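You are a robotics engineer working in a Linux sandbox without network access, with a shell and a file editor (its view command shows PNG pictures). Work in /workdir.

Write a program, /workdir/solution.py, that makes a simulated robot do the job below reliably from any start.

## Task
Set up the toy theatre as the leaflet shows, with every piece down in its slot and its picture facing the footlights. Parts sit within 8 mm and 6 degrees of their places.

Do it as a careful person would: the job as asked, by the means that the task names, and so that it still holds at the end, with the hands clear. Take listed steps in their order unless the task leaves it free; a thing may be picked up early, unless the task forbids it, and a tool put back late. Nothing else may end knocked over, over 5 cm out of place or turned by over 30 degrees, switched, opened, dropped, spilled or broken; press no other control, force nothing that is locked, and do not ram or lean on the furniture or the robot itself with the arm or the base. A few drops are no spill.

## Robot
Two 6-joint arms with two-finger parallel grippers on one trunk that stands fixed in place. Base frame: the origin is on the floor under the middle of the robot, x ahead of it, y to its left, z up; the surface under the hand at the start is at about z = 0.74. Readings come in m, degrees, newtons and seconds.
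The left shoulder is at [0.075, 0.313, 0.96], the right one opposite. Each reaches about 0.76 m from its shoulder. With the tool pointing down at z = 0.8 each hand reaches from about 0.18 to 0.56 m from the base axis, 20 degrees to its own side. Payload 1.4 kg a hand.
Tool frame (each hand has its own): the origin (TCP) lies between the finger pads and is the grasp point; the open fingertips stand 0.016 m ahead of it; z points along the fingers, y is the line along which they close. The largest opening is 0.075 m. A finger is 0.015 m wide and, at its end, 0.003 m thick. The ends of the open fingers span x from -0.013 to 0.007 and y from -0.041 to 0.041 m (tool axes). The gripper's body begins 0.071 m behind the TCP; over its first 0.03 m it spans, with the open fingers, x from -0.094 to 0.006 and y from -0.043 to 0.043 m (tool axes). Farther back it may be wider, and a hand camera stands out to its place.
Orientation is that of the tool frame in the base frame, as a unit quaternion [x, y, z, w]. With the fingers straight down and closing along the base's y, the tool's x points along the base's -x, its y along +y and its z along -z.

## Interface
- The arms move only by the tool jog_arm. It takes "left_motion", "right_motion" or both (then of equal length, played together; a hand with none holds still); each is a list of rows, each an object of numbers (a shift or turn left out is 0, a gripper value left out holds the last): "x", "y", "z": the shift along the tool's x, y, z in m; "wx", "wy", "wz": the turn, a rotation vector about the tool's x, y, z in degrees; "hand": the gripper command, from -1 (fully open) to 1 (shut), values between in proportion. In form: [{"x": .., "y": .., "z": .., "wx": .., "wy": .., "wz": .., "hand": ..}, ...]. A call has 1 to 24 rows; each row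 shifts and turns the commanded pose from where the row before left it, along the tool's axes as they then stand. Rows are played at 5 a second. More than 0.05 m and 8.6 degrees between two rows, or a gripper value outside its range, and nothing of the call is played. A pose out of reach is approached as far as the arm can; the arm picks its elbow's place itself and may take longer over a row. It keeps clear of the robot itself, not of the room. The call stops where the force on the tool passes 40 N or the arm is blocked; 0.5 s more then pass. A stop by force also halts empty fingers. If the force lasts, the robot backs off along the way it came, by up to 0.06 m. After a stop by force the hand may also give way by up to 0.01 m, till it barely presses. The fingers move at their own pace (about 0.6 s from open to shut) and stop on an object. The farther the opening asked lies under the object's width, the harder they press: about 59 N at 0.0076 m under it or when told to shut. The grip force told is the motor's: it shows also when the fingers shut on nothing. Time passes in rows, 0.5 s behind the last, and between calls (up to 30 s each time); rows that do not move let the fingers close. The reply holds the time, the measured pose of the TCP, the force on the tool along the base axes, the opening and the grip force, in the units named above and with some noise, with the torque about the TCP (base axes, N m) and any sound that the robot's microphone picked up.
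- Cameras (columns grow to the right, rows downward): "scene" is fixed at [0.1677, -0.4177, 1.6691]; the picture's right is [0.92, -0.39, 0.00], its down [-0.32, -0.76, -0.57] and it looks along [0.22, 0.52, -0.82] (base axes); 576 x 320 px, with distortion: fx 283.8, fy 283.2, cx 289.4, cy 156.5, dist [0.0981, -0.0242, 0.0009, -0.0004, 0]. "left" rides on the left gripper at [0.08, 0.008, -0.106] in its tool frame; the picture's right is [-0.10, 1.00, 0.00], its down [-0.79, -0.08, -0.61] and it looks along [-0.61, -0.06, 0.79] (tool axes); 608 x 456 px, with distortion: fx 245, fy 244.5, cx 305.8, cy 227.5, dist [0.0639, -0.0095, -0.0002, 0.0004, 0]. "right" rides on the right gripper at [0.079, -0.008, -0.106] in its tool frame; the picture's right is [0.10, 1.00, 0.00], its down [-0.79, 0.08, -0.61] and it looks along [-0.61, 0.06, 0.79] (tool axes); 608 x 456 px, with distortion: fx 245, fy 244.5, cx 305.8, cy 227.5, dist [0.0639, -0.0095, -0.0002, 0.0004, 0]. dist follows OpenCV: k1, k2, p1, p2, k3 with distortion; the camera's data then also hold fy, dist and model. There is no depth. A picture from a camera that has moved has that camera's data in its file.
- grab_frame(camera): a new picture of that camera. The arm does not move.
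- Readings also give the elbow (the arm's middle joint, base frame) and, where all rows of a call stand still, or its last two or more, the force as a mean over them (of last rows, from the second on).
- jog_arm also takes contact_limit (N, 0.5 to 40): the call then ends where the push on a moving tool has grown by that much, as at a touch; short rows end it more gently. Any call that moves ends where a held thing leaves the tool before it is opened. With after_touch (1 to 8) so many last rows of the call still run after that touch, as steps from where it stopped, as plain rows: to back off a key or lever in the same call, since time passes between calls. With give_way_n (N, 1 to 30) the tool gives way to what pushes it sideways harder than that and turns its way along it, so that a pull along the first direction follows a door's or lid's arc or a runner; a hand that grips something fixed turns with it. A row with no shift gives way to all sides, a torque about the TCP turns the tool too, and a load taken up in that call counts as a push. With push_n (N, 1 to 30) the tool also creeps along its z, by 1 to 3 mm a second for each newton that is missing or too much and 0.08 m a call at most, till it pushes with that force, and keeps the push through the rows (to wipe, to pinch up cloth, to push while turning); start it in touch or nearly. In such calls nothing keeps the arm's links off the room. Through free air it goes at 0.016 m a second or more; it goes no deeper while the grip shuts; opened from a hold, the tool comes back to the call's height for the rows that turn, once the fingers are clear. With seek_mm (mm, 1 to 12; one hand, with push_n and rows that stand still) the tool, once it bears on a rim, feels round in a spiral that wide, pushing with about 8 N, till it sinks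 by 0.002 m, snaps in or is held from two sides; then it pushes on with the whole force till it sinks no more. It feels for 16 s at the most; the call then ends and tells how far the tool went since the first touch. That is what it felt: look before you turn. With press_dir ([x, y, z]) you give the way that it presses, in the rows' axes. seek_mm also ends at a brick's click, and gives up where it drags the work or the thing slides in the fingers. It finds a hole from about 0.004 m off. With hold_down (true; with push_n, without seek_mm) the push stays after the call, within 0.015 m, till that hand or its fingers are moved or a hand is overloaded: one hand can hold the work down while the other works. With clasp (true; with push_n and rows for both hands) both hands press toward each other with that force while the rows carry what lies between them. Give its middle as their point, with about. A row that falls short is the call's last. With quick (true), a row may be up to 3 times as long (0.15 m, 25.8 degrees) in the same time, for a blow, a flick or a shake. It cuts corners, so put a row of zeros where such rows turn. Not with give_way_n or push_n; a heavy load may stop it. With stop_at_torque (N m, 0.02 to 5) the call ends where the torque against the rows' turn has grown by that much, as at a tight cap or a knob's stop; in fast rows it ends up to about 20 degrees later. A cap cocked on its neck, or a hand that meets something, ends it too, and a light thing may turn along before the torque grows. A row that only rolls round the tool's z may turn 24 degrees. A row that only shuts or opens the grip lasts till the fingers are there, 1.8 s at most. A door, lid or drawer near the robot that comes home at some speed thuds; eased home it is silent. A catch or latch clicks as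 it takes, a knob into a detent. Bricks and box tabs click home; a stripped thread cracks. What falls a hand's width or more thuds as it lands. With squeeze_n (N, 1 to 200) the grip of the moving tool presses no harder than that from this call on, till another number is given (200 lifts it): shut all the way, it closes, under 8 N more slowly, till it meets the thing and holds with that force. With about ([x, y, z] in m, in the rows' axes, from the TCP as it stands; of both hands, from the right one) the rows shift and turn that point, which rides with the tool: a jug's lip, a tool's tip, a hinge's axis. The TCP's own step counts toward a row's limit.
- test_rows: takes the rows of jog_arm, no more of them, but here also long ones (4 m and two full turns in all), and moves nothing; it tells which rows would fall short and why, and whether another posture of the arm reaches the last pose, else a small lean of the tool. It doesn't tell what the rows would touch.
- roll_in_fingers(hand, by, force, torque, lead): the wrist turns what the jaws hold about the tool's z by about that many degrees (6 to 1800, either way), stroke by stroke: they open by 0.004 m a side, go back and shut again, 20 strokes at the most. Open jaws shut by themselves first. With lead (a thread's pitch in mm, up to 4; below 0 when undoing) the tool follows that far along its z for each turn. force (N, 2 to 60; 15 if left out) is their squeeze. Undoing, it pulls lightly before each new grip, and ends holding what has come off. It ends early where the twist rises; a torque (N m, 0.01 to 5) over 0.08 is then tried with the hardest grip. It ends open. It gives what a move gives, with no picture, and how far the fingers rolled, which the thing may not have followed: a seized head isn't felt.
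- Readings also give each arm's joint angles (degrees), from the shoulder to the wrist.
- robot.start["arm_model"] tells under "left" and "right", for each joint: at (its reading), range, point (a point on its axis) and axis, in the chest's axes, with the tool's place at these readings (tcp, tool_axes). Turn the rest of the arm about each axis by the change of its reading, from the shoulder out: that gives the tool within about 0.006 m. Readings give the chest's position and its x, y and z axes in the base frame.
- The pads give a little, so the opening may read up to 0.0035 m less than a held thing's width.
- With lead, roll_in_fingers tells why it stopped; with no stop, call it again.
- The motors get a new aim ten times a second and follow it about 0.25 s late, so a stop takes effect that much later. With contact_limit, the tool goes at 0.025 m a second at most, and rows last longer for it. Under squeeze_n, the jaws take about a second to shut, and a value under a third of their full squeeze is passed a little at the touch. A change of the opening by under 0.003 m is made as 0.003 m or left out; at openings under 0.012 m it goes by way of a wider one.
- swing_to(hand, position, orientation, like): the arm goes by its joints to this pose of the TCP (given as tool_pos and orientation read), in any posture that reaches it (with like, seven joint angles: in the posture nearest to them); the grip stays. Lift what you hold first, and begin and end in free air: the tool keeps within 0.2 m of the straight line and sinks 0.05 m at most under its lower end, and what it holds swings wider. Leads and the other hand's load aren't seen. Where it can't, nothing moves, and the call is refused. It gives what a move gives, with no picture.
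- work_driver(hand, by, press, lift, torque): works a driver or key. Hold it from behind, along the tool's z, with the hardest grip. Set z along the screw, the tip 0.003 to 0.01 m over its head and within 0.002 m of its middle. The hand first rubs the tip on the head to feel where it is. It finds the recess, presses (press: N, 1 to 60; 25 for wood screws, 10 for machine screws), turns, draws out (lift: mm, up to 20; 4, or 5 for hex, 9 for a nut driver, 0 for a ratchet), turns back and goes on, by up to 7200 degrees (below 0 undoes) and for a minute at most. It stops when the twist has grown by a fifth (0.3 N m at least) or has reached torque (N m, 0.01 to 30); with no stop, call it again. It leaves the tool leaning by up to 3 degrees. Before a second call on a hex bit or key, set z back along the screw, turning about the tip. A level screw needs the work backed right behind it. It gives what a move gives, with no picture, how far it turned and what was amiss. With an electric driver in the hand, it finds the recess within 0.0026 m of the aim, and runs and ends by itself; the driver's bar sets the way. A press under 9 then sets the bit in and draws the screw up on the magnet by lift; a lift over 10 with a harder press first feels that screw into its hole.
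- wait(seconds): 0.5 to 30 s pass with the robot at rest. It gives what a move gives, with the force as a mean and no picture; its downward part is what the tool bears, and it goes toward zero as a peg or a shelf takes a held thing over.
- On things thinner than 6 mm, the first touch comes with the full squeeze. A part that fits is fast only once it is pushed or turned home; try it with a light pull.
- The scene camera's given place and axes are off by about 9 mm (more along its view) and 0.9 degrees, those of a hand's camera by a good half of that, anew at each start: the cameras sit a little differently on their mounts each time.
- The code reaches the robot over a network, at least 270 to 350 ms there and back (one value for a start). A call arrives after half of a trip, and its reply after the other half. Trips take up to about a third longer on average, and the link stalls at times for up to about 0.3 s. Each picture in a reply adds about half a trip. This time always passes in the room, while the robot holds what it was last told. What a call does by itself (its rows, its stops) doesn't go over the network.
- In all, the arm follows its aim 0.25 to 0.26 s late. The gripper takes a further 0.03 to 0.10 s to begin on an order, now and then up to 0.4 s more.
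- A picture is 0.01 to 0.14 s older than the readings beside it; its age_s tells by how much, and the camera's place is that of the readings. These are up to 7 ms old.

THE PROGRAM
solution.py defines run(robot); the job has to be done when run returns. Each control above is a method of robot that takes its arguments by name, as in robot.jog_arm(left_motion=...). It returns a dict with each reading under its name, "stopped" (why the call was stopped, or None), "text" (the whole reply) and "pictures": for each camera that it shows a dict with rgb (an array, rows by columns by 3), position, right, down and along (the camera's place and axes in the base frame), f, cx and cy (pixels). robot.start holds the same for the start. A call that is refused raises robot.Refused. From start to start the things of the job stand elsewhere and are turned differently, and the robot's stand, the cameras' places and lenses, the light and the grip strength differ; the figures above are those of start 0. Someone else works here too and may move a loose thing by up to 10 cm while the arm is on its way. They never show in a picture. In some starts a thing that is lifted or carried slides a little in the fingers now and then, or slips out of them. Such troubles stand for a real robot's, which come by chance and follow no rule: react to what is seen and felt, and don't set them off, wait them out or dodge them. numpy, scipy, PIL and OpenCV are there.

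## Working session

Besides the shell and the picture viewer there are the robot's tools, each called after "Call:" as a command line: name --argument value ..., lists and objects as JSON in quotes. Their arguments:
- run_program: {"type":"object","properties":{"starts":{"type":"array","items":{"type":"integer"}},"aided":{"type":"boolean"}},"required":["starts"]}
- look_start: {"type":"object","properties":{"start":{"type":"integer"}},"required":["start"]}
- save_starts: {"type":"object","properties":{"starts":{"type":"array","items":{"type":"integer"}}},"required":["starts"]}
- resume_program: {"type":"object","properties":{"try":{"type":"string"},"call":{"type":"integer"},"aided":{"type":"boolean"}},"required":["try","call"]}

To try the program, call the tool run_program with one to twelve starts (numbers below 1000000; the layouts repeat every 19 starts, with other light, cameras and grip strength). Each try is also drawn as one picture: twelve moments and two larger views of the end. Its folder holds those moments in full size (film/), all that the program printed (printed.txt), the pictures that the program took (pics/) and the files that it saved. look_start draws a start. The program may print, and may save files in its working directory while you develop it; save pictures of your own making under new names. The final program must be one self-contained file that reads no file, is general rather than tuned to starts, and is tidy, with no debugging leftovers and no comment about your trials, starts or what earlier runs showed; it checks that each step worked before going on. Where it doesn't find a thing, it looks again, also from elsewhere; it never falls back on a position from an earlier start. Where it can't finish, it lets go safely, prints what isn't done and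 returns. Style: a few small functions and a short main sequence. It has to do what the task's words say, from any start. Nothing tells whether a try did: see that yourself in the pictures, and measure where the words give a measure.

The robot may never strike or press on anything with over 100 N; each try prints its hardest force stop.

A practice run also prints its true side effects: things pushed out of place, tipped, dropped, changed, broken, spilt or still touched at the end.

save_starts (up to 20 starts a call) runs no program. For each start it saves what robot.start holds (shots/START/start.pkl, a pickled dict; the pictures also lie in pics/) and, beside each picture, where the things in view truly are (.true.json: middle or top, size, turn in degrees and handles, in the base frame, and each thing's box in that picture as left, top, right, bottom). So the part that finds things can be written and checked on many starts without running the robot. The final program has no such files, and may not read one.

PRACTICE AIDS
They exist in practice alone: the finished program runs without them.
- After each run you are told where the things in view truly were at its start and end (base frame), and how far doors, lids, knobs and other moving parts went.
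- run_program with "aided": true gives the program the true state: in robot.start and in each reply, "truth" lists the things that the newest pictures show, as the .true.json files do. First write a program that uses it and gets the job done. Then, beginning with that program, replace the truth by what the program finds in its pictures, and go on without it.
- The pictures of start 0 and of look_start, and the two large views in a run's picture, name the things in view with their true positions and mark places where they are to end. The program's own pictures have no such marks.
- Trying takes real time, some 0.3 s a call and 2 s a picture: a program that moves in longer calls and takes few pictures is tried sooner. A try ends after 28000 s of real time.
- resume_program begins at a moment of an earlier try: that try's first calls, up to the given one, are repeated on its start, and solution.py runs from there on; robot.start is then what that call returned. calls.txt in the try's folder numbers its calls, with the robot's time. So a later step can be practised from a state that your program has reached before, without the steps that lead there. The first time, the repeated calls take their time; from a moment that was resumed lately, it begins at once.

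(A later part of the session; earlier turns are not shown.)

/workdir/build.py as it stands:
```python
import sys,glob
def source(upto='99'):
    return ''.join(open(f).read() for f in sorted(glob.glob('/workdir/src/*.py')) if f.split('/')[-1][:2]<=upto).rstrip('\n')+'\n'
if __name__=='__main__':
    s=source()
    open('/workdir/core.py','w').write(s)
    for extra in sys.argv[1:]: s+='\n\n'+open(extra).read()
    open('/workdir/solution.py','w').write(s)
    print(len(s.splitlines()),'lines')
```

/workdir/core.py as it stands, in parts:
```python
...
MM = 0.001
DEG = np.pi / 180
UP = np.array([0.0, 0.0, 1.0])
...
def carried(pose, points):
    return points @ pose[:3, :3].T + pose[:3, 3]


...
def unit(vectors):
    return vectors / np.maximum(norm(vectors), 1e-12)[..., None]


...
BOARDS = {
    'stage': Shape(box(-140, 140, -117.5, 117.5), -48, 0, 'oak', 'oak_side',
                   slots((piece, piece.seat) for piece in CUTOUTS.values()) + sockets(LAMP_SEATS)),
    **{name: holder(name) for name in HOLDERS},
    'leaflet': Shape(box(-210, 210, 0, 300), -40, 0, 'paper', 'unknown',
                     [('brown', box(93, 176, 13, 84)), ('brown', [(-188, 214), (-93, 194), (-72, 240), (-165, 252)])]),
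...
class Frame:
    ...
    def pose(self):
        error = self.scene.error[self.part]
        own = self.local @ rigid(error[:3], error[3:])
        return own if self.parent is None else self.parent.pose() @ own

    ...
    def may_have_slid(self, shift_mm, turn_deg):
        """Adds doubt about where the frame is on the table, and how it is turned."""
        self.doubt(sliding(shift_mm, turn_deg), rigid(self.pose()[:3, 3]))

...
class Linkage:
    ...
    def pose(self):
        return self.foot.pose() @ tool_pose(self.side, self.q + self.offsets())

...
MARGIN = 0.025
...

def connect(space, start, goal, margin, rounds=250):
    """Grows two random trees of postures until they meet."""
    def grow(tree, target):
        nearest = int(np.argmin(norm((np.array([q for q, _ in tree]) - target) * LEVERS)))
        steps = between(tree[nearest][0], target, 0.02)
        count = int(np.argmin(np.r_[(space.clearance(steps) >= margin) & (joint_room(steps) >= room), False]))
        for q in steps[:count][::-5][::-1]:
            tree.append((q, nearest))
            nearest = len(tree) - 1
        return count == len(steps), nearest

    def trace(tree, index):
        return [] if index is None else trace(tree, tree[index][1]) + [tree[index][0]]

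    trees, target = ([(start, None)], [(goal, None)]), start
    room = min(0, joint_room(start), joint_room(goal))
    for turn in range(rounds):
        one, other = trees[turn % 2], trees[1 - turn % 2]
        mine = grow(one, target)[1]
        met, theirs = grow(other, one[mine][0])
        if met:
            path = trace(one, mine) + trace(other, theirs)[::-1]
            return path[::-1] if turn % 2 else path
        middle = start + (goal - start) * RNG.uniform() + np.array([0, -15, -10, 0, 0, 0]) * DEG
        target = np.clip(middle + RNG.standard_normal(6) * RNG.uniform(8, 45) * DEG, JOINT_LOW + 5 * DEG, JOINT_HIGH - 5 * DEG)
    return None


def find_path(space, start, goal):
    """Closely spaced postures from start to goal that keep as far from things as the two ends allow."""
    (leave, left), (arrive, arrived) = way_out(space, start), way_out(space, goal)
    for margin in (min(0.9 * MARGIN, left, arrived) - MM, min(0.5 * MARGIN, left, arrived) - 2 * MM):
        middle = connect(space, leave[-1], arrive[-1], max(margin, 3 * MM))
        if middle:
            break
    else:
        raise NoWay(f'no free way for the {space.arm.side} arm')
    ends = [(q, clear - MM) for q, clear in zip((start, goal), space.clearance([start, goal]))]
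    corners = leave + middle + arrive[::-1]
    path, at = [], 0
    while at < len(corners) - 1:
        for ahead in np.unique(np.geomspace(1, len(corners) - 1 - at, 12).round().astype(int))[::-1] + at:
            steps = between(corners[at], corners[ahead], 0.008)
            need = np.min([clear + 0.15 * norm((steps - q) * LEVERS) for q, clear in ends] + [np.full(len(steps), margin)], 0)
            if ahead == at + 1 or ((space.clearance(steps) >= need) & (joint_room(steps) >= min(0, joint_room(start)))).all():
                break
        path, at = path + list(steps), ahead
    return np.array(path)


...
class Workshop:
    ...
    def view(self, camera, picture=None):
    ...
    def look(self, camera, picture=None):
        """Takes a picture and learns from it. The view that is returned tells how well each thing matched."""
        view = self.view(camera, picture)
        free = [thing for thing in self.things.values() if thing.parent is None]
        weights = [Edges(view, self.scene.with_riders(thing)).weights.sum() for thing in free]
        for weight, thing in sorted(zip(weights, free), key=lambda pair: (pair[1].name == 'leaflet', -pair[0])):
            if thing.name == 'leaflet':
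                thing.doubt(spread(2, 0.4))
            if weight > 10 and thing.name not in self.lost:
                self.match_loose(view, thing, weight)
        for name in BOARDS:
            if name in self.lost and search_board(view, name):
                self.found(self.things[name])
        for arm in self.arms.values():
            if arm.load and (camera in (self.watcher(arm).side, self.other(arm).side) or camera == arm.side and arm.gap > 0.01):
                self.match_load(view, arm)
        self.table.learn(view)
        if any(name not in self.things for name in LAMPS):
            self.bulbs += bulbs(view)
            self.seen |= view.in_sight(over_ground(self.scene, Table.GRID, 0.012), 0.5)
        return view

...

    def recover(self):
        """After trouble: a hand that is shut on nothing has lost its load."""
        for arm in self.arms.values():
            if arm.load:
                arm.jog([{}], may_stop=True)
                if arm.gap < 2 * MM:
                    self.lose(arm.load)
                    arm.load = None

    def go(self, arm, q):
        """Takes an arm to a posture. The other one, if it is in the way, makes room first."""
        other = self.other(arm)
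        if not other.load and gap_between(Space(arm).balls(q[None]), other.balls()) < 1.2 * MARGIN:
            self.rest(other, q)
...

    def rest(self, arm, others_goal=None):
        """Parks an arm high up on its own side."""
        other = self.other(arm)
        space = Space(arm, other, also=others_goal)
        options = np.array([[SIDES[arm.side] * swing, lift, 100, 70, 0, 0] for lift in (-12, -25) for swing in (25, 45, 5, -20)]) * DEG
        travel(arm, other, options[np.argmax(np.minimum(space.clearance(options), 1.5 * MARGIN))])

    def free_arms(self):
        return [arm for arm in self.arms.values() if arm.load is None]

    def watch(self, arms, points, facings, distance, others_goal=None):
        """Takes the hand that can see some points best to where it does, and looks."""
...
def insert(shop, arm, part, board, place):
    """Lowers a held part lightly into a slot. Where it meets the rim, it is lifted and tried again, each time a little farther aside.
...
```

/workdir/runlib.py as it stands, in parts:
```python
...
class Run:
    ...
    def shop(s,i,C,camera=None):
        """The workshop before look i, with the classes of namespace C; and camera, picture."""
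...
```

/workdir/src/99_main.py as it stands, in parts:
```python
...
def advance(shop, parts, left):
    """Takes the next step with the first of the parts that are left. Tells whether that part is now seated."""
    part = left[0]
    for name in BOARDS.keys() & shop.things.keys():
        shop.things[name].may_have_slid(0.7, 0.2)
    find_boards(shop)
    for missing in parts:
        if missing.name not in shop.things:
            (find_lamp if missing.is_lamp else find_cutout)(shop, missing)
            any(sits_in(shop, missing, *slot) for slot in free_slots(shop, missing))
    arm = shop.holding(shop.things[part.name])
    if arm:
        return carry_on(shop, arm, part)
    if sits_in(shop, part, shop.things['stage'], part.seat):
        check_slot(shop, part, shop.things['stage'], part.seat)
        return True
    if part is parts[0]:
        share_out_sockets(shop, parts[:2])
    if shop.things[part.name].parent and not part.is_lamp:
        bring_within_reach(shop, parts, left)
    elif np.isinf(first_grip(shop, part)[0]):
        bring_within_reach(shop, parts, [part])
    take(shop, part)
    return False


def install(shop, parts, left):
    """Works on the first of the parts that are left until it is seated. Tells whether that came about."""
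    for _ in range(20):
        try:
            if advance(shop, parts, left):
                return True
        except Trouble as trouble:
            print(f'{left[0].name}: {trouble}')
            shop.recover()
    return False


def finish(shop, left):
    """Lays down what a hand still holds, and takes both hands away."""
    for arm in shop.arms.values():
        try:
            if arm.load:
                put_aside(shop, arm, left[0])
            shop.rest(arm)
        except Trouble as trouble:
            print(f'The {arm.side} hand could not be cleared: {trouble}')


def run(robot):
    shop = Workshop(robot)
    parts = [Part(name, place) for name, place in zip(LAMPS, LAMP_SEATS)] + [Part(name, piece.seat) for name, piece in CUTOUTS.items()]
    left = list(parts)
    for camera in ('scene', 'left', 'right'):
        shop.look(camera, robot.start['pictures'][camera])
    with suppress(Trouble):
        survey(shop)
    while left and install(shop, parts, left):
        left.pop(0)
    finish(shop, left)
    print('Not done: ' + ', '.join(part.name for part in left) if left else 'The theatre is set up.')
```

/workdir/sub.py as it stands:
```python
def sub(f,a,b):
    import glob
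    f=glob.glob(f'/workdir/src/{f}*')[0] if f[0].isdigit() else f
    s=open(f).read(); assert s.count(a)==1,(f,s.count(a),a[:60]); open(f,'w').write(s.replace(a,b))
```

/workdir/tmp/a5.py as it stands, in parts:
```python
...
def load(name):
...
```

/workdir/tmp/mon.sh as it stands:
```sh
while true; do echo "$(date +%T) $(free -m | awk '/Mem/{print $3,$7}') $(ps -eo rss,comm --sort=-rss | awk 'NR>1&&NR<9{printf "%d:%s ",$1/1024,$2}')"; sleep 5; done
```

```bash
cd /workdir && cat > tmp/e2.py <<'E'
import sys; sys.path.insert(0,'.')
from sub import sub
sub('60', "def connect(space, start, goal, margin, rounds=250):", "def connect(space, start, goal, margin, rounds):")
sub('60', '''    for margin in (min(0.9 * MARGIN, left, arrived) - MM, min(0.5 * MARGIN, left, arrived) - 2 * MM):
        middle = connect(space, leave[-1], arrive[-1], max(margin, 3 * MM))
''', '''    for margin, rounds in ((min(0.9 * MARGIN, left, arrived) - MM, 300), (min(0.5 * MARGIN, left, arrived) - 2 * MM, 1000)):
        middle = connect(space, leave[-1], arrive[-1], max(margin, 3 * MM), rounds)
''')
sub('70', '''    def recover(self):
        """After trouble: a hand that is shut on nothing has lost its load."""
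''', '''    def recover(self, trouble):
        """A hand that is shut on nothing has lost its load. An empty one that may be barring the way is parked."""
''')
sub('70', '''                    arm.load = None

    def go(''', '''                    arm.load = None
            elif isinstance(trouble, NoWay):
                with suppress(Trouble):
                    self.rest(arm)

    def go(''')
sub('70', '''    def rest(self, arm, others_goal=None):''', '''    def rest(self, arm, others_goal=None, swings=(25, 45, 5, -20)):''')
sub('70', "for swing in (25, 45, 5, -20)]) * DEG", "for swing in swings]) * DEG")
sub('99', "shop.recover()", "shop.recover(trouble)")
sub('99', "            shop.rest(arm)\n", "            shop.rest(arm, swings=(65, 45, 25))\n")
sub('99', '''    for name in BOARDS.keys() & shop.things.keys():
        shop.things[name].may_have_slid(0.7, 0.2)
''', '''    for name in BOARDS:
        if name in shop.things:
            shop.things[name].may_have_slid(0.7, 0.2)
''')
sub('99', "    if part is parts[0]:\n", "    if left[:2] == parts[:2]:\n")
sub('99', '''def finish(shop, left):''', '''def work_through(shop, parts, left):
    """Seats parts in their order for as long as that goes. Returns those that are left."""
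    while left and install(shop, parts, left):
        left = left[1:]
    return left


def doubtful(shop, parts):
    """Looks over the whole theatre from the footlights' side. Returns the parts that don't show where they were seated."""
    things, views = [shop.things[part.name] for part in parts], []
    middles = np.array([carried(thing.pose(), thing.shape.middle) for thing in things])
    for arm in shop.free_arms():
        with suppress(Trouble):
            views.append(shop.watch([arm], middles, unit(things[-1].pose()[:3, 2] + UP), 0.3))
            shop.rest(arm)
    return [part for part, thing in zip(parts, things) if max((view.shares[thing] for view in views if thing in view.shares), default=1) < 0.4]


def finish(shop, left):''')
sub('99', "    left = list(parts)\n", "")
sub('99', '''    while left and install(shop, parts, left):
        left.pop(0)
''', '''    left = work_through(shop, parts, parts) or work_through(shop, parts, doubtful(shop, parts))
''')
E
python3 tmp/e2.py; python3 build.py; sed -n 20,110p src/99_main.py; cat src/80_grips*
```

```text
2293 lines
            shop.things[name].may_have_slid(0.7, 0.2)
    find_boards(shop)
    for missing in parts:
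        if missing.name not in shop.things:
            (find_lamp if missing.is_lamp else find_cutout)(shop, missing)
            any(sits_in(shop, missing, *slot) for slot in free_slots(shop, missing))
    arm = shop.holding(shop.things[part.name])
    if arm:
        return carry_on(shop, arm, part)
    if sits_in(shop, part, shop.things['stage'], part.seat):
        check_slot(shop, part, shop.things['stage'], part.seat)
        return True
    if left[:2] == parts[:2]:
        share_out_sockets(shop, parts[:2])
    if shop.things[part.name].parent and not part.is_lamp:
        bring_within_reach(shop, parts, left)
    elif np.isinf(first_grip(shop, part)[0]):
        bring_within_reach(shop, parts, [part])
    take(shop, part)
    return False


def install(shop, parts, left):
    """Works on the first of the parts that are left until it is seated. Tells whether that came about."""
    for _ in range(20):
        try:
            if advance(shop, parts, left):
                return True
        except Trouble as trouble:
            print(f'{left[0].name}: {trouble}')
            shop.recover(trouble)
    return False


def work_through(shop, parts, left):
    """Seats parts in their order for as long as that goes. Returns those that are left."""
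    while left and install(shop, parts, left):
        left = left[1:]
    return left


def doubtful(shop, parts):
    """Looks over the whole theatre from the footlights' side. Returns the parts that don't show where they were seated."""
    things, views = [shop.things[part.name] for part in parts], []
    middles = np.array([carried(thing.pose(), thing.shape.middle) for thing in things])
    for arm in shop.free_arms():
        with suppress(Trouble):
            views.append(shop.watch([arm], middles, unit(things[-1].pose()[:3, 2] + UP), 0.3))
            shop.rest(arm)
    return [part for part, thing in zip(parts, things) if max((view.shares[thing] for view in views if thing in view.shares), default=1) < 0.4]


def finish(shop, left):
    """Lays down what a hand still holds, and takes both hands away."""
    for arm in shop.arms.values():
        try:
            if arm.load:
                put_aside(shop, arm, left[0])
            shop.rest(arm, swings=(65, 45, 25))
        except Trouble as trouble:
            print(f'The {arm.side} hand could not be cleared: {trouble}')


def run(robot):
    shop = Workshop(robot)
    parts = [Part(name, place) for name, place in zip(LAMPS, LAMP_SEATS)] + [Part(name, piece.seat) for name, piece in CUTOUTS.items()]
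    for camera in ('scene', 'left', 'right'):
        shop.look(camera, robot.start['pictures'][camera])
    with suppress(Trouble):
        survey(shop)
    left = work_through(shop, parts, parts) or work_through(shop, parts, doubtful(shop, parts))
    finish(shop, left)
    print('Not done: ' + ', '.join(part.name for part in left) if left else 'The theatre is set up.')


# ---------------------------------------------------------------- choosing grips
# Costs come in arrays with a row for each arm and a column for each grip. What can't be done costs infinity.

REGRIP, HANDOVER, BY_EDGES = 5.0, 9.0, 12.0
LEEWAY = 0.0025


def tool_at(point, y, z):
    pose = rigid(point)
    pose[:3, :3] = np.c_[np.cross(y, z), y, z]
    return pose


def spots_near_outline(shape, step, least, most):
    """Points of a grid in a cutout's middle plane that lie so far outside its outline."""
    spots = step * np.stack(np.meshgrid(np.arange(-75, 76), np.arange(-15, 101), [0.0]), -1).reshape(-1, 3)
    away = shape.read(shape.field, spots)
    return spots[(away > least) & (away < most)]


def face_grips(shape):
    """Grips that pinch a cutout by its faces: the best one for each slant of the hand and each stretch of the outline."""
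    spots = spots_near_outline(shape, 0.004, -0.015, 0.005)
    pad = np.stack(np.meshgrid([-0.009, -0.003, 0.003], [0.0], [-0.006, 0.001, 0.008, 0.014]), -1).reshape(-1, 3)
    hand, best = hand_balls(0.005), {}
    for slant, flip in product(range(-110, 111, 10), (1, -1)):
        turn = tool_at(np.zeros(3), flip * UP, np.array([np.sin(slant * DEG), -np.cos(slant * DEG), 0]))
        cover = np.mean(shape.read(shape.field, spots[:, None] + carried(turn, pad)) < -0.001, 1)
        balls = spots[:, None] + carried(turn, hand[:, :3])
        body = (shape.distance(balls) - hand[:, 3])[:, hand[:, 2] < -0.06].min(1)
        over_foot = (balls[..., 1] - hand[:, 3]).min(1)
        faults = 3 * (1 - cover) + 12 * np.abs(spots[:, 0]) + 0.003 * abs(slant) + 0.008 / np.clip(over_foot, MM, 0.02)
        for i in sorted(np.flatnonzero((cover > 0.45) & (body > 0.008) & (over_foot > 0.004)), key=lambda i: -faults[i]):
            best[(slant, flip, *np.round(10 * spots[i, :2] / norm(shape.high - shape.low)))] = shifted(turn, spots[i]), faults[i], 0.005
    return list(best.values())


def edge_grips(shape):
    """Grips that take a fallen cutout from above by two opposite edges: the best one for each part of it."""
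    def away(points):
        return shape.read(shape.field, points)

    spots = spots_near_outline(shape, 0.002, 0.0035, 0.006)
    outward = unit(np.stack([away(spots + step) - away(spots - step) for step in 0.003 * np.eye(3)], -1))
    bend = np.abs(sum(away(spots + sign * 0.008 * np.cross(outward, UP)) - away(spots) for sign in (-1, 1)))
    middles, ways, widths = (spots[:, None] + spots) / 2, unit(spots[:, None] - spots), cdist(spots, spots) - away(spots)[:, None] - away(spots)
    square = (ways * outward[:, None]).sum(2) * (away(spots[:, None] + 0.008 * ways) > 0.007)
    faults = 6 + 30 * (2 - square - square.T) + 300 * (bend[:, None] + bend) + 30 * norm(middles - shape.middle)
    pairs = np.argwhere((np.minimum(square, square.T) > 0.95) & (widths > 0.012) & (widths < 0.067) & (away(middles) < -0.004) & (faults < 11))
    best = {(*np.round(middles[i, j] / 0.03), *np.round(ways[i, j])): (i, j) for i, j in pairs[np.argsort(-faults[tuple(pairs.T)])]}
    return [(tool_at(middles[at], ways[at], side * UP) @ rigid(turn=(0, slant * DEG, 0)) @ rigid((0, 0, -0.017 - 0.07 * MM * abs(slant))),
             faults[at] + 0.05 * abs(slant), widths[at]) for at in best.values() for side in (-1, 1) for slant in (-20, 0, 20)]


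def lamp_grips():
    """Grips that take a footlight by its barrel, or else by its bulb or its peg."""
    kinds = [(slant, 0.0075, 0.0125, 0, 2 * LAMP.RADIUS) for slant in range(-40, 41, 10)]
    kinds += [(sign * slant, 0.01, 0.0115, 1, 2 * LAMP.RADIUS) for slant in range(45, 70, 5) for sign in (-1, 1)]
    kinds += [(sign * slant, 0.0055 - 0.002 * sign, 0.01, 1, 2 * LAMP.RADIUS) for slant in range(70, 131, 10) for sign in (-1, 1)]
    kinds += [(slant, LAMP.BULB, 0.012, 4, 2 * LAMP.BULB_RADIUS) for slant in range(-40, 41, 10)]
    kinds += [(slant, -0.0105, 0.01, 1, 2 * LAMP.PEG_RADIUS) for slant in range(80, 211, 10)]
    return [(rigid((0, height, 0), (0, 0, slant * DEG)) @ tool_at((0, back, 0), UP, [0, -1, 0]), fault + 0.01 * abs(slant), width)
            for slant, height, back, fault, width in kinds]


def fitting_slots(name):
    """The slots or sockets that a part fits, as names of boards and places on them."""
    if name in LAMPS:
        return [('stage', standing(*place)) for place in LAMP_SEATS] + [(board, standing(*LAMP_STOCK)) for board in HOLDERS]
    own = CUTOUTS[name]
    if len(own.tabs) > 1:
        fits = [(own, 0)]
    else:
        fits = [(piece, middle) for piece in CUTOUTS.values() for middle, length in piece.tabs if 0 <= length - own.tabs[0][1] <= 10]
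    return [(board, standing(x + middle, y) @ rigid(turn=(0, turn, 0)))
            for piece, middle in fits for board, x, y in (piece.stock, ('stage', *piece.seat)) for turn in (0, np.pi)]


def hand_and_wrist(width):
    """Balls that fill a hand, half way between holding a thing of this width and letting it go, and the room that its wrist needs."""
    return np.vstack([hand_balls(width + AJAR / 2), [-WRIST_TO_TCP[0], 0, -0.2, 0.085]])


class Part:
    """Something to be seated: its place on the stage, the turns that leave it as it is, and its grips (tool poses in its own axes)."""

    def __init__(self, name, place):
        self.name, self.shape, self.seat, self.slots = name, SHAPES[name], standing(*place), fitting_slots(name)
        self.is_lamp, self.depth = self.shape is LAMP, -self.shape.low[1]
        self.turns = np.array([rigid(turn=(0, turn * DEG, 0)) for turn in range(0, 360 if self.is_lamp else 1, 10)])
        self.grips, self.faults, self.widths = map(np.array, zip(*(lamp_grips() if self.is_lamp else face_grips(self.shape) + edge_grips(self.shape))))
        self.points = self.shape.balls()[0]
        self.outline = self.points[::1 + len(self.points) // 40]
        self.feet = self.points[self.points[:, 1] < self.points[:, 1].min() + MM]

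    def by_edges(self, width):
        return not self.is_lamp and width > 0.01

    @contextmanager
    def trying(self, index):
        """A grip, and those like it, become less likely to be chosen again; the more so if it ends in trouble."""
        grip = self.grips[index]
        alike = (norm(self.grips[:, :3, 3] - grip[:3, 3]) < 0.02) & (self.grips[:, :3, 2] @ grip[:3, 2] > 0.96)
        self.faults += 2 * alike
        yield
        self.faults -= 1.5 * alike

    @cached_property
    def hands(self):
        return np.array([carried(grip, hand_and_wrist(width)[:, :3]) for grip, width in zip(self.grips, self.widths)])

    def handover_costs(self, grip, width):
        """For each turn and grip, the cost of taking it while the other hand has the given one."""
        hand = hand_and_wrist(width)
        gaps = [(cdist(self.hands.reshape(-1, 3), carried(turn.T @ grip, hand[:, :3])) - hand[:, 3]).min(1) for turn in self.turns]
        gaps = (np.reshape(gaps, (len(gaps), -1, len(hand))) - hand[:, 3]).min(2)
        return np.where(gaps > (0.008 if self.is_lamp else 0.012), HANDOVER + 0.08 / np.clip(gaps, MM, 0.05), np.inf)

    @cached_property
    def all_handover_costs(self):
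        return np.array([self.handover_costs(grip, width).min(0) for grip, width in zip(self.grips, self.widths)])


def strain(space, poses):
    """What speaks against each column of tool poses: nearness to a joint's limit or to a thing."""
    q = space.arm.reach(poses)
    room, clear = space.arm.room(q).min(0), np.zeros(q.shape[1])
    reached = room > 2 * DEG
    clear[reached] = space.clearance(q[:, reached].reshape(-1, 6)).reshape(len(q), -1).min(0)
    return np.where(clear > 1.5 * MM, 10 * MM / np.maximum(clear, MM) + 8 * DEG / np.maximum(room, DEG), np.inf)


def working_strain(arm, part, tools, width, leeway=0):
    """The strain of taking a part, or of leaving it, with the tool at each of these poses.

    A grip that a hand already has gets some leeway: the part may drop the last bit, and the hand needs less room to come and go.
    """
    space = Space(arm, None, width + AJAR, without=arm.scene.things[part.name])
    poses = [shifted(tools, UP * leeway), shifted(tools, UP * (part.depth + 0.008 - 2 * leeway)), tools @ shifted(BACK_OFF, 6 * leeway * UP)]
    return strain(space, np.reshape(poses, (3, -1, 4, 4))).reshape(tools.shape[:-2]) + BY_EDGES * part.by_edges(width)


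def costs_at(shop, part, pose):
    costs, widths = np.zeros((2, len(part.grips))), np.round(part.widths / 0.003) * 0.003
    for (row, arm), width in product(enumerate(shop.arms.values()), set(widths)):
        costs[row, widths == width] = working_strain(arm, part, pose @ part.turns[:, None] @ part.grips[widths == width], width).min(0)
    return costs


def best_turn(arm, part, pose, index=None):
    """The strain of a grip, or of the one that the hand has, on a part at a pose; and the turn of the part that suits it best."""
    grip, width = arm.grip() if index is None else (part.grips[index], part.widths[index])
    costs = working_strain(arm, part, pose @ part.turns @ grip, width, LEEWAY * (index is None))
    return costs.min(), part.turns[np.argmin(costs)]


def gap_around(shop, points, but):
    return min(shape.distance(carried(inverse(pose), points)).min()
               for shape, pose in [(thing.shape, thing.pose()) for thing in shop.things.values() if thing not in but] + [STAND])


def lying_places(shop, lamp):
    """Poses of a footlight that lies, turned in various ways, on the freest spot of the table at either side and in the middle."""
    def freedom(spot):
        return min(gap_around(shop, spot[None], [shop.things[lamp.name]]), -shop.table.beyond(spot) / 2, 0.07) - 0.1 * abs(spot[0] - 0.3)

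    spots = Table.GRID[np.abs(Table.GRID[:, 0] - 0.35) < 0.12] + UP * LAMP.RADIUS
    best = [max(spots[np.abs(spots[:, 1] - y) < 0.18], key=freedom) for y in (-0.35, 0, 0.35)]
    return [rigid(spot, (0, 0, turn * DEG)) for spot in best if freedom(spot) > 0.02 for turn in range(0, 360, 45)]


def free_slots(shop, part):
    places = [(shop.things[name], place) for name, place in part.slots]
    return [(board, place) for board, place in places
            if gap_around(shop, carried(board.pose() @ place, part.points), (shop.things.get(part.name), board)) > 0.015]


def rests(shop, part):
    """Where a part can wait while the grip is changed: in a slot or socket, or on the table. As boards and places on them."""
    return free_slots(shop, part) + [(None, pose) for pose in (lying_places(shop, part) if part.is_lamp else [])]


def pose_on(board, place):
    return board.pose() @ place if board else place


def detours(shop, part):
    """The cost of the cheapest way to the seat, by rests and handovers: from each grip, and from each rest."""
    def resting():
        return REGRIP + (leaving + part.faults + onward).min((1, 2)) + [board in (stage, None) for board, _ in places]

    stage, places = shop.things['stage'], rests(shop, part)
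    onward = costs_at(shop, part, stage.pose() @ part.seat)
    leaving = np.reshape([costs_at(shop, part, pose_on(*rest)) for rest in places], (-1, *onward.shape))
    for _ in range(4):
        handing = (part.all_handover_costs + (part.faults + onward[::-1])[:, None]).min(2)
        onward = np.min([onward, handing, *(leaving + resting()[:, None, None])], 0)
    return onward, zip(places, resting())


def first_grip(shop, part):
    """The cost of the cheapest way from where a part is to its seat, and the arm and the index of the grip that it begins with."""
    taking = costs_at(shop, part, shop.things[part.name].pose()) + part.faults
    onward = costs_at(shop, part, shop.things['stage'].pose() @ part.seat)
    if (taking + onward).min() > taking.min() + onward.min() + REGRIP + 2:
        onward = detours(shop, part)[0]
    side, index = np.unravel_index(np.argmin(taking + onward), taking.shape)
    return (taking + onward).min(), list(shop.arms.values())[side], index


def random_poses(low, high, count):
    poses = np.tile(np.eye(4), (count, 1, 1))
    poses[:, :3, :3], poses[:, :3, 3] = Rotation.from_quat(RNG.standard_normal((count, 4))).as_matrix(), RNG.uniform(low, high, (count, 3))
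    return poses


def meeting(giver, taker, grip, width):
    """A posture in which one arm holds a thing out so that the other can take it with this grip."""
    thing = giver.load
    tools = random_poses((0.22, -0.25, 0.88), (0.5, 0.25, 1.2), 60000)
    ways = [np.array([poses, poses @ BACK_OFF]) for poses in (tools, tools @ thing.local @ grip)]
    postures = [arm.reach(way) for arm, way in zip((giver, taker), ways)]
    room = np.minimum(giver.room(postures[0]), taker.room(postures[1])).min(0)
    good = np.argsort(-room)[:min(250, (room > 5 * DEG).sum())]
    spaces = Space(giver), Space(taker, None, width + AJAR, without=thing)
    costs = sum(3 * strain(space, way[:, good]) for space, way in zip(spaces, ways)) + norm((postures[0][0, good] - giver.q) * LEVERS)
    costs += 10 * tools[good, 2, 3]
    for i in good[np.argsort(costs)][:np.isfinite(costs).sum()]:
        (mine, radii), theirs = giver.balls(postures[0][:, i]), taker.balls(postures[1][:, i], width + AJAR)
        radii = radii + 0.015 * (np.arange(len(radii)) >= len(radii) - LINK_BALLS)
        if gap_between((mine.reshape(-1, 3), np.tile(radii, 2)), (theirs[0].reshape(-1, 3), np.tile(theirs[1], 2))) > 0.002:
            return postures[0][0, i]
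    raise Trouble('the hands have no place to meet')
```

```bash
cd /workdir && pkill -f mon.sh; time python3 oracle.py > tmp/or_all.txt 2>&1; cut -c1-260 tmp/or_all.txt | grep -v "^   calls"
```

```text
Still running in the background as job /tmp/bash_jobs.1000/566a1c49bc6a (pid 22104).
```

```bash
cd /workdir; cut -c1-260 tmp/or_all.txt | grep -v "^   calls"
```

```text
== 0 []: REST right lighthouse right holder [-71. -30. 0.] | REST right cliff right holder [-71. -30. 0.] | REST right arch right holder [ 0. 90. 0.]
   [246] The theatre is set up.
== 1 []: HAND_OVER left sky 19 | REST left castle stage [-100. -36. 0.] | REST right lighthouse right holder [-71. -30. 0.] | REST left tree stage [-100. -36. 0.]
   [262] The theatre is set up.
== 2 []: SLIDE right holder [ 411. -386. 772.] right ship 274 | HAND_OVER right sky 432 | REST left castle stage [-100. -36. 0.] | REST right lighthouse stage [100. -36. 0.]
   [244] The theatre is set up.
== 3 []: SLIDE right holder [ 430. -207. 772.] right ship 274 | SLIDE left holder [517. 383. 772.] left blue wave 57 | HAND_OVER left sky 441 | REST left blue wave left holder [ 0. -30. 0.] | REST left castle right holder [-71. -30. 0.] | REST right castle rig
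   [319] The theatre is set up.
== 4 []: SLIDE right holder [ 427. -303. 772.] right ship 345 | REST right teal wave stage [ 0. -8. 0.] | REST left castle stage [-100. -36. 0.] | REST right lighthouse right holder [-71. -30. 0.] | REST left sky left holder [ 0. 90. 0.]
   [273] The theatre is set up.
== 5 []: SLIDE left holder [353. 341. 772.] left blue wave 445 | REST left castle stage [-100. -36. 0.] | REST right lighthouse stage [100. -36. 0.]
   [242] The theatre is set up.
== 6 []: SLIDE right holder [ 433. -363. 772.] right ship 345 | HAND_OVER right teal wave 207 | REST left castle stage [100. -36. 0.] | REST right lighthouse stage [-100. -36. 0.]
   [254] The theatre is set up.
== 7 []: HAND_OVER right sky 442 | HAND_OVER right arch 551 | REST left castle stage [-100. -36. 0.] | REST right castle right holder [-71. -30. 0.] | REST right lighthouse right holder [-71. -30. 0.] | REST right tree stage [-100. -36. 0.]
   [298] The theatre is set up.
== 8 []: HAND_OVER left arch 36 | REST right second footlight right holder [ 0. -85. 0.] | REST right lighthouse right holder [-71. -30. 0.] | REST right cliff right holder [-71. -30. 0.]
   [255] The theatre is set up.
== 9 []: REST left castle stage [-100. -36. 0.] | REST right lighthouse stage [100. -36. 0.] | REST left sky left holder [ 0. 90. 0.]
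   [239] The theatre is set up.
== 10 []: SLIDE left holder [444. 422. 772.] left blue wave 57 | HAND_OVER left sky 430 | REST left castle right holder [-71. -30. 0.]
   [240] The theatre is set up.
== 11 []: 
   [195] The theatre is set up.
== 12 []: REST right lighthouse stage [100. -36. 0.] | REST left sky left holder [ 0. 90. 0.]
   [235] The theatre is set up.
== 13 []: REST left castle left holder [-60. 30. 0.] | REST right lighthouse right holder [-71. -30. 0.]
   [234] The theatre is set up.
== 14 []: SLIDE left holder [475. 413. 772.] left blue wave 95 | SLIDE right holder [ 410. -305. 772.] right ship 274 | REST right lighthouse right holder [-71. -30. 0.] | REST right cliff right holder [-71. -30. 0.] | REST right arch right holder [ 0. 90. 0.]
   [268] The theatre is set up.
== 15 []: HAND_OVER left first footlight 33 | REST right lighthouse right holder [-71. -30. 0.] | REST left sky left holder [ 0. 90. 0.]
   [234] The theatre is set up.
== 16 []: HAND_OVER left sky 34 | REST right lighthouse stage [100. -36. 0.]
   [229] The theatre is set up.
== 17 []: SLIDE left holder [462. 362. 772.] left blue wave 57 | HAND_OVER left sky 46 | REST left castle stage [-100. -36. 0.] | REST right lighthouse stage [-100. -36. 0.]
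   [259] The theatre is set up.
== 18 []: SLIDE right holder [ 413. -247. 772.] right ship 274 | REST left castle right holder [-71. -30. 0.] | REST right lighthouse stage [100. -36. 0.]
   [249] The theatre is set up.
```

```bash
cd /workdir && python3 build.py dev.py
```

```text
2395 lines
```

Call:
run_program --starts '[39,40,41,42,43]'

```text
start 39: the program ran to its end; ended at 1228 s after 406 calls; force stops 0; side effects: theatre sky is still touched; picture: runs/020_start39/film.png
truly, at the start (base frame, m): theatre stage middle [0.488, 0.144, 0.764], turned -87.0 degrees; blue wave cutout middle [0.439, 0.504, 0.786], turned -113.0 degrees; ship cutout middle [0.359, -0.135, 0.81], turned -82.0 degrees; teal wave cutout middle [0.378, -0.262, 0.775], turned -82.0 degrees; lighthouse cutout middle [0.437, -0.254, 0.829], turned -82.0 degrees; castle cutout middle [0.518, 0.535, 0.826], turned -113.0 degrees; tree cutout middle [0.471, 0.425, 0.834], turned -113.0 degrees; cliff cutout middle [0.42, -0.135, 0.832], turned -82.0 degrees; sky backdrop middle [0.55, 0.457, 0.841], turned -113.0 degrees; theatre arch middle [0.488, -0.186, 0.858], turned -82.0 degrees; brass footlight middle [0.302, 0.157, 0.76], turned 131.0 degrees; brass footlight middle [0.6, -0.244, 0.76], turned -136.0 degrees; scenery holder middle [0.399, -0.199, 0.756], turned -82.0 degrees; scenery holder middle [0.467, 0.492, 0.756], turned -113.0 degrees
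truly, at the end (base frame, m): theatre stage middle [0.538, 0.083, 0.764], turned -116.0 degrees; blue wave cutout middle [0.592, 0.058, 0.802], turned -116.0 degrees; ship cutout middle [0.559, 0.067, 0.826], turned -116.0 degrees; teal wave cutout middle [0.531, 0.087, 0.791], turned -117.0 degrees; lighthouse cutout middle [0.631, 0.136, 0.845], turned -117.0 degrees; castle cutout middle [0.623, -0.111, 0.772], turned -128.0 degrees; tree cutout middle [0.462, 0.011, 0.85], turned -116.0 degrees; cliff cutout middle [0.551, 0.189, 0.848], turned -116.0 degrees; sky backdrop middle [0.523, 0.005, 0.9], turned -54.0 degrees; theatre arch middle [0.454, -0.163, 0.858], turned -72.0 degrees; brass footlight middle [0.475, 0.182, 0.794], turned 35.0 degrees; brass footlight middle [0.422, 0.074, 0.794], turned 89.0 degrees; scenery holder middle [0.371, -0.189, 0.756], turned -72.0 degrees
[337] sky: a short move is beyond the left arm
[345] sky: the sky is not seen in the hand
[348] sky: no free way for the left arm
[351] sky: no free way for the left arm
[354] sky: no free way for the left arm
[357] sky: no free way for the left arm
[360] sky: no free way for the left arm
[363] sky: no free way for the left arm
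[366] sky: no free way for the left arm
[369] sky: no free way for the left arm
[372] sky: no free way for the left arm
[375] sky: no free way for the left arm
[378] sky: no free way for the left arm
[383] sky: the sky is not seen in the hand
[385] sky: no free way for the left arm
[388] sky: no free way for the left arm
[393] sky: the sky is not seen in the hand
[396] sky: no free way for the left arm
[399] sky: no free way for the left arm
[402] sky: no free way for the left arm
[405] The left hand could not be cleared: no free way for the left arm
[406] Not done: sky, arch
calls 407 robot 1228 real 2167 cpu 479

start 40: the program ran to its end; ended at 1265 s after 549 calls; force stops 0; side effects: none; picture: runs/020_start40/film.png
truly, at the start (base frame, m): theatre stage middle [0.447, -0.047, 0.764], turned -92.0 degrees; blue wave cutout middle [0.423, 0.28, 0.786], turned -86.0 degrees; ship cutout middle [0.449, -0.307, 0.81], turned -108.0 degrees; teal wave cutout middle [0.409, -0.429, 0.775], turned -108.0 degrees; lighthouse cutout middle [0.465, -0.448, 0.829], turned -108.0 degrees; castle cutout middle [0.479, 0.344, 0.826], turned -86.0 degrees; tree cutout middle [0.487, 0.225, 0.834], turned -86.0 degrees; cliff cutout middle [0.503, -0.334, 0.832], turned -108.0 degrees; sky backdrop middle [0.543, 0.289, 0.841], turned -86.0 degrees; theatre arch middle [0.541, -0.41, 0.858], turned -108.0 degrees; brass footlight middle [0.597, 0.07, 0.76], turned 112.0 degrees; brass footlight middle [0.262, -0.196, 0.76], turned 4.0 degrees; scenery holder middle [0.453, 0.282, 0.756], turned -86.0 degrees; scenery holder middle [0.456, -0.382, 0.756], turned -108.0 degrees
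truly, at the end (base frame, m): theatre stage middle [0.447, -0.047, 0.764], turned -92.0 degrees; blue wave cutout middle [0.507, -0.049, 0.802], turned -93.0 degrees; ship cutout middle [0.473, -0.054, 0.826], turned -92.0 degrees; teal wave cutout middle [0.439, -0.046, 0.791], turned -92.0 degrees; lighthouse cutout middle [0.511, 0.038, 0.845], turned -92.0 degrees; castle cutout middle [0.504, -0.138, 0.842], turned -92.0 degrees; tree cutout middle [0.407, -0.146, 0.85], turned -92.0 degrees; cliff cutout middle [0.415, 0.054, 0.848], turned -93.0 degrees; sky backdrop middle [0.543, -0.051, 0.857], turned -92.0 degrees; theatre arch middle [0.372, -0.044, 0.874], turned -92.0 degrees; brass footlight middle [0.35, 0.016, 0.794], turned 20.0 degrees; brass footlight middle [0.344, -0.103, 0.794], turned 62.0 degrees; scenery holder middle [0.422, -0.378, 0.756], turned -96.0 degrees
[164] second footlight: the second footlight does not go into its slot
[494] arch: the arch is not down in its slot
[515] arch: the arch is not down in its slot
[549] The theatre is set up.
calls 550 robot 1264 real 1718 cpu 247

start 41: the program ran to its end; ended at 1297 s after 508 calls; force stops 0; side effects: none; picture: runs/020_start41/film.png
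truly, at the start (base frame, m): theatre stage middle [0.496, 0.095, 0.764], turned -4.0 degrees; blue wave cutout middle [0.528, 0.389, 0.786], turned -88.0 degrees; ship cutout middle [0.397, -0.135, 0.81], turned -85.0 degrees; teal wave cutout middle [0.407, -0.264, 0.775], turned -85.0 degrees; lighthouse cutout middle [0.467, -0.259, 0.829], turned -85.0 degrees; castle cutout middle [0.586, 0.451, 0.826], turned -88.0 degrees; tree cutout middle [0.59, 0.331, 0.834], turned -88.0 degrees; cliff cutout middle [0.457, -0.139, 0.832], turned -85.0 degrees; sky backdrop middle [0.648, 0.392, 0.841], turned -88.0 degrees; theatre arch middle [0.522, -0.194, 0.858], turned -85.0 degrees; brass footlight middle [0.315, 0.301, 0.76], turned 94.0 degrees; brass footlight middle [0.318, -0.291, 0.76], turned -179.0 degrees; scenery holder middle [0.432, -0.202, 0.756], turned -85.0 degrees; scenery holder middle [0.558, 0.39, 0.756], turned -88.0 degrees
truly, at the end (base frame, m): theatre stage middle [0.496, 0.095, 0.764], turned -4.0 degrees; blue wave cutout middle [0.5, 0.155, 0.802], turned -4.0 degrees; ship cutout middle [0.505, 0.121, 0.826], turned -4.0 degrees; teal wave cutout middle [0.496, 0.087, 0.791], turned -4.0 degrees; lighthouse cutout middle [0.412, 0.162, 0.845], turned -4.0 degrees; castle cutout middle [0.588, 0.149, 0.842], turned -4.0 degrees; tree cutout middle [0.594, 0.053, 0.85], turned -4.0 degrees; cliff cutout middle [0.393, 0.067, 0.848], turned -4.0 degrees; sky backdrop middle [0.502, 0.191, 0.857], turned -4.0 degrees; theatre arch middle [0.49, 0.02, 0.874], turned -4.0 degrees; brass footlight middle [0.549, -0.009, 0.794], turned 0.0 degrees; brass footlight middle [0.429, 0.0, 0.794], turned -63.0 degrees; scenery holder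 middle [0.432, -0.202, 0.756], turned -85.0 degrees
[375] tree: the left arm was stopped: out of reach
[508] The theatre is set up.
calls 509 robot 1297 real 1648 cpu 255

start 42: the program ran to its end; ended at 888 s after 361 calls; force stops 0; side effects: none; picture: runs/020_start42/film.png
truly, at the start (base frame, m): theatre stage middle [0.408, 0.058, 0.764], turned -94.0 degrees; blue wave cutout middle [0.325, 0.41, 0.786], turned -106.0 degrees; ship cutout middle [0.414, -0.224, 0.81], turned -74.0 degrees; teal wave cutout middle [0.45, -0.347, 0.775], turned -74.0 degrees; lighthouse cutout middle [0.508, -0.331, 0.829], turned -74.0 degrees; castle cutout middle [0.399, 0.452, 0.826], turned -106.0 degrees; tree cutout middle [0.366, 0.336, 0.834], turned -106.0 degrees; cliff cutout middle [0.474, -0.215, 0.832], turned -74.0 degrees; sky backdrop middle [0.44, 0.378, 0.841], turned -106.0 degrees; theatre arch middle [0.549, -0.256, 0.858], turned -74.0 degrees; brass footlight middle [0.563, 0.364, 0.76], turned -67.0 degrees; brass footlight middle [0.267, -0.262, 0.76], turned 16.0 degrees; scenery holder middle [0.353, 0.402, 0.756], turned -106.0 degrees; scenery holder middle [0.462, -0.281, 0.756], turned -74.0 degrees
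truly, at the end (base frame, m): theatre stage middle [0.408, 0.058, 0.764], turned -94.0 degrees; blue wave cutout middle [0.468, 0.054, 0.802], turned -94.0 degrees; ship cutout middle [0.434, 0.051, 0.826], turned -94.0 degrees; teal wave cutout middle [0.4, 0.06, 0.791], turned -94.0 degrees; lighthouse cutout middle [0.474, 0.142, 0.845], turned -94.0 degrees; castle cutout middle [0.462, -0.034, 0.842], turned -94.0 degrees; tree cutout middle [0.366, -0.039, 0.85], turned -94.0 degrees; cliff cutout middle [0.379, 0.16, 0.848], turned -94.0 degrees; sky backdrop middle [0.448, 0.529, 0.772], turned -103.0 degrees; theatre arch middle [0.512, -0.255, 0.858], turned -62.0 degrees; brass footlight middle [0.312, 0.125, 0.794], turned -143.0 degrees; brass footlight middle [0.305, 0.006, 0.794], turned 122.0 degrees; scenery holder middle [0.353, 0.402, 0.756], turned -106.0 degrees
[333] sky: a place is beyond the left arm
[334] sky: a place is beyond the left arm
[335] sky: a place is beyond the left arm
[336] sky: a place is beyond the left arm
[337] sky: a place is beyond the left arm
[338] sky: a place is beyond the left arm
[339] sky: a place is beyond the left arm
[340] sky: a place is beyond the left arm
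[341] sky: a place is beyond the left arm
[342] sky: a place is beyond the left arm
[343] sky: a place is beyond the left arm
[344] sky: a place is beyond the left arm
[345] sky: a place is beyond the left arm
[346] sky: a place is beyond the left arm
[347] sky: a place is beyond the left arm
[348] sky: a place is beyond the left arm
[349] sky: a place is beyond the left arm
[350] sky: a place is beyond the left arm
[351] sky: a place is beyond the left arm
[361] Not done: sky, arch
calls 362 robot 888 real 1125 cpu 179

start 43: the program ran to its end; ended at 1595 s after 568 calls; force stops 0; side effects: none; picture: runs/020_start43/film.png
truly, at the start (base frame, m): theatre stage middle [0.425, 0.0, 0.764], turned -85.0 degrees; blue wave cutout middle [0.339, 0.327, 0.786], turned -78.0 degrees; ship cutout middle [0.311, -0.29, 0.81], turned -80.0 degrees; teal wave cutout middle [0.334, -0.417, 0.775], turned -80.0 degrees; lighthouse cutout middle [0.393, -0.406, 0.829], turned -80.0 degrees; castle cutout middle [0.385, 0.398, 0.826], turned -78.0 degrees; tree cutout middle [0.41, 0.281, 0.834], turned -78.0 degrees; cliff cutout middle [0.372, -0.288, 0.832], turned -80.0 degrees; sky backdrop middle [0.456, 0.352, 0.841], turned -78.0 degrees; theatre arch middle [0.441, -0.336, 0.858], turned -80.0 degrees; brass footlight middle [0.248, -0.161, 0.76], turned 13.0 degrees; scenery holder middle [0.368, 0.333, 0.756], turned -78.0 degrees; scenery holder middle [0.353, -0.353, 0.756], turned -80.0 degrees
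truly, at the end (base frame, m): theatre stage middle [0.425, 0.0, 0.764], turned -85.0 degrees; blue wave cutout middle [0.485, 0.006, 0.802], turned -85.0 degrees; ship cutout middle [0.452, -0.003, 0.826], turned -85.0 degrees; teal wave cutout middle [0.417, -0.001, 0.791], turned -85.0 degrees; lighthouse cutout middle [0.478, 0.092, 0.845], turned -85.0 degrees; castle cutout middle [0.493, -0.082, 0.842], turned -85.0 degrees; tree cutout middle [0.398, -0.102, 0.85], turned -85.0 degrees; cliff cutout middle [0.381, 0.096, 0.848], turned -85.0 degrees; sky backdrop middle [0.521, 0.009, 0.857], turned -85.0 degrees; theatre arch middle [0.356, -0.007, 0.874], turned -85.0 degrees; brass footlight middle [0.321, 0.051, 0.794], turned 91.0 degrees; brass footlight middle [0.331, -0.069, 0.794], turned 90.0 degrees; scenery holder middle [0.359, 0.343, 0.756], turned -78.0 degrees; scenery holder middle [0.353, -0.353, 0.756], turned -80.0 degrees
[62] first footlight: the second footlight was not found
[112] first footlight: the second footlight was not found
[161] first footlight: the second footlight was not found
[202] first footlight: the second footlight was not found
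[568] The theatre is set up.
calls 569 robot 1594 real 1708 cpu 317
```

```bash
cd /workdir && grep -n "LOST\|SLIDE\|PRINT" runs/020_start39/dev.txt | cut -c1-200 | head -12; awk -F'[][ ]' '$2>=318 && $2<=349' runs/020_start39/dev.txt | grep -v "off_pl" | cut -c1-210
```

```text
372:[337 799s] PRINT sky: a short move is beyond the left arm
375:[345 832s] PRINT sky: the sky is not seen in the hand
377:[348 853s] PRINT sky: no free way for the left arm
379:[351 877s] PRINT sky: no free way for the left arm
381:[354 902s] PRINT sky: no free way for the left arm
383:[357 925s] PRINT sky: no free way for the left arm
385:[360 944s] PRINT sky: no free way for the left arm
387:[363 962s] PRINT sky: no free way for the left arm
389:[366 980s] PRINT sky: no free way for the left arm
391:[369 998s] PRINT sky: no free way for the left arm
393:[372 1017s] PRINT sky: no free way for the left arm
395:[375 1038s] PRINT sky: no free way for the left arm
[319 754s] look right stage:0.88 blue wa:0.62 lightho:0.31 leaflet:0.65 cliff:0.88  grip[ 1.7  0.  -3.5 -0.1  0.3  0.1] seat[ 4.1 48.3  0.8 -0.1 -0.1  0.3]
[321 757s] look left stage:0.93 tree:0.40 right h:0.90 leaflet:0.99  grip[ 1.6  0.  -3.5 -0.1  0.3  0.1] seat[-0.4 33.4  1.7 -0.3 -0.   0.1]
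[322 759s]   line left miss [-0.5 -2.2 -1.7] [ 0.2 -0.2  0.1] F [1.8, 1.6, 1.8]
[323 759s] look right stage:0.94 lightho:0.63 leaflet:0.59 cliff:0.89  grip[ 0.5  0.  -2.5 -0.1  0.2  0.1] seat[-0.3 25.3  0.6 -0.1 -0.1 -0.1]
[324 762s]   line left miss [-0.1 -0.   0.1] [-0.3  0.1 -0.3] F [0.3, 0.0, 1.1]
[325 762s] look right stage:0.94 leaflet:0.68 cliff:0.80  grip[ 0.5  0.  -2.4 -0.1  0.2  0.1] seat[-0.2 12.4 -0.7  0.2  0.4 -0. ]
[326 767s]   line left miss [-0.2  0.4  0.4] [-0.  -0.1  0.1] F [-2.8, 0.7, 1.8]
[328 770s]   line left miss [-1.4  0.3 -2.7] [ 0.1  0.1 -0.2] F [-2.7, -0.9, -1.1]
[328 770s] CHECK_SLOT  cliff stage [-100.  -36.    0.]
[329 770s] look left stage:0.93 right h:0.82 leaflet:0.98 
[329 770s] TAKE  sky
[329 770s]   first_grip  sky -> (18.1 left 111) cpu 7.6
[329 770s]   grip [-48. 148.   0.] z [-0.5  -0.87  0.  ] y [0. 0. 1.]
[329 770s] GRASP  left sky 111 [0. 0. 0.]
[333 791s] look left left ho:0.98 leaflet:1.00 
[335 794s] look left left ho:0.97 leaflet:0.95 
[336 798s]   line left miss [-1.6 -0.7 -0.3] [-0.3  0.1 -0.1] F [-4.4, -1.4, -2.0]
[337 799s]   got [ 0.4  0.  -0.1  0.   0.   0. ] gap 0.0044
[337 799s] HOLD left sky [-48. 148.   0.]
[337 799s] PRINT sky: a short move is beyond the left arm
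[338 800s] HAND_OVER  left sky 19
[345 832s] look right right h:0.95 sky:0.04  grip[0. 0. 0. 0. 0. 0.]
[345 832s] PRINT sky: the sky is not seen in the hand
[346 835s] HAND_OVER  left sky 20
[348 853s] PRINT sky: no free way for the left arm
```

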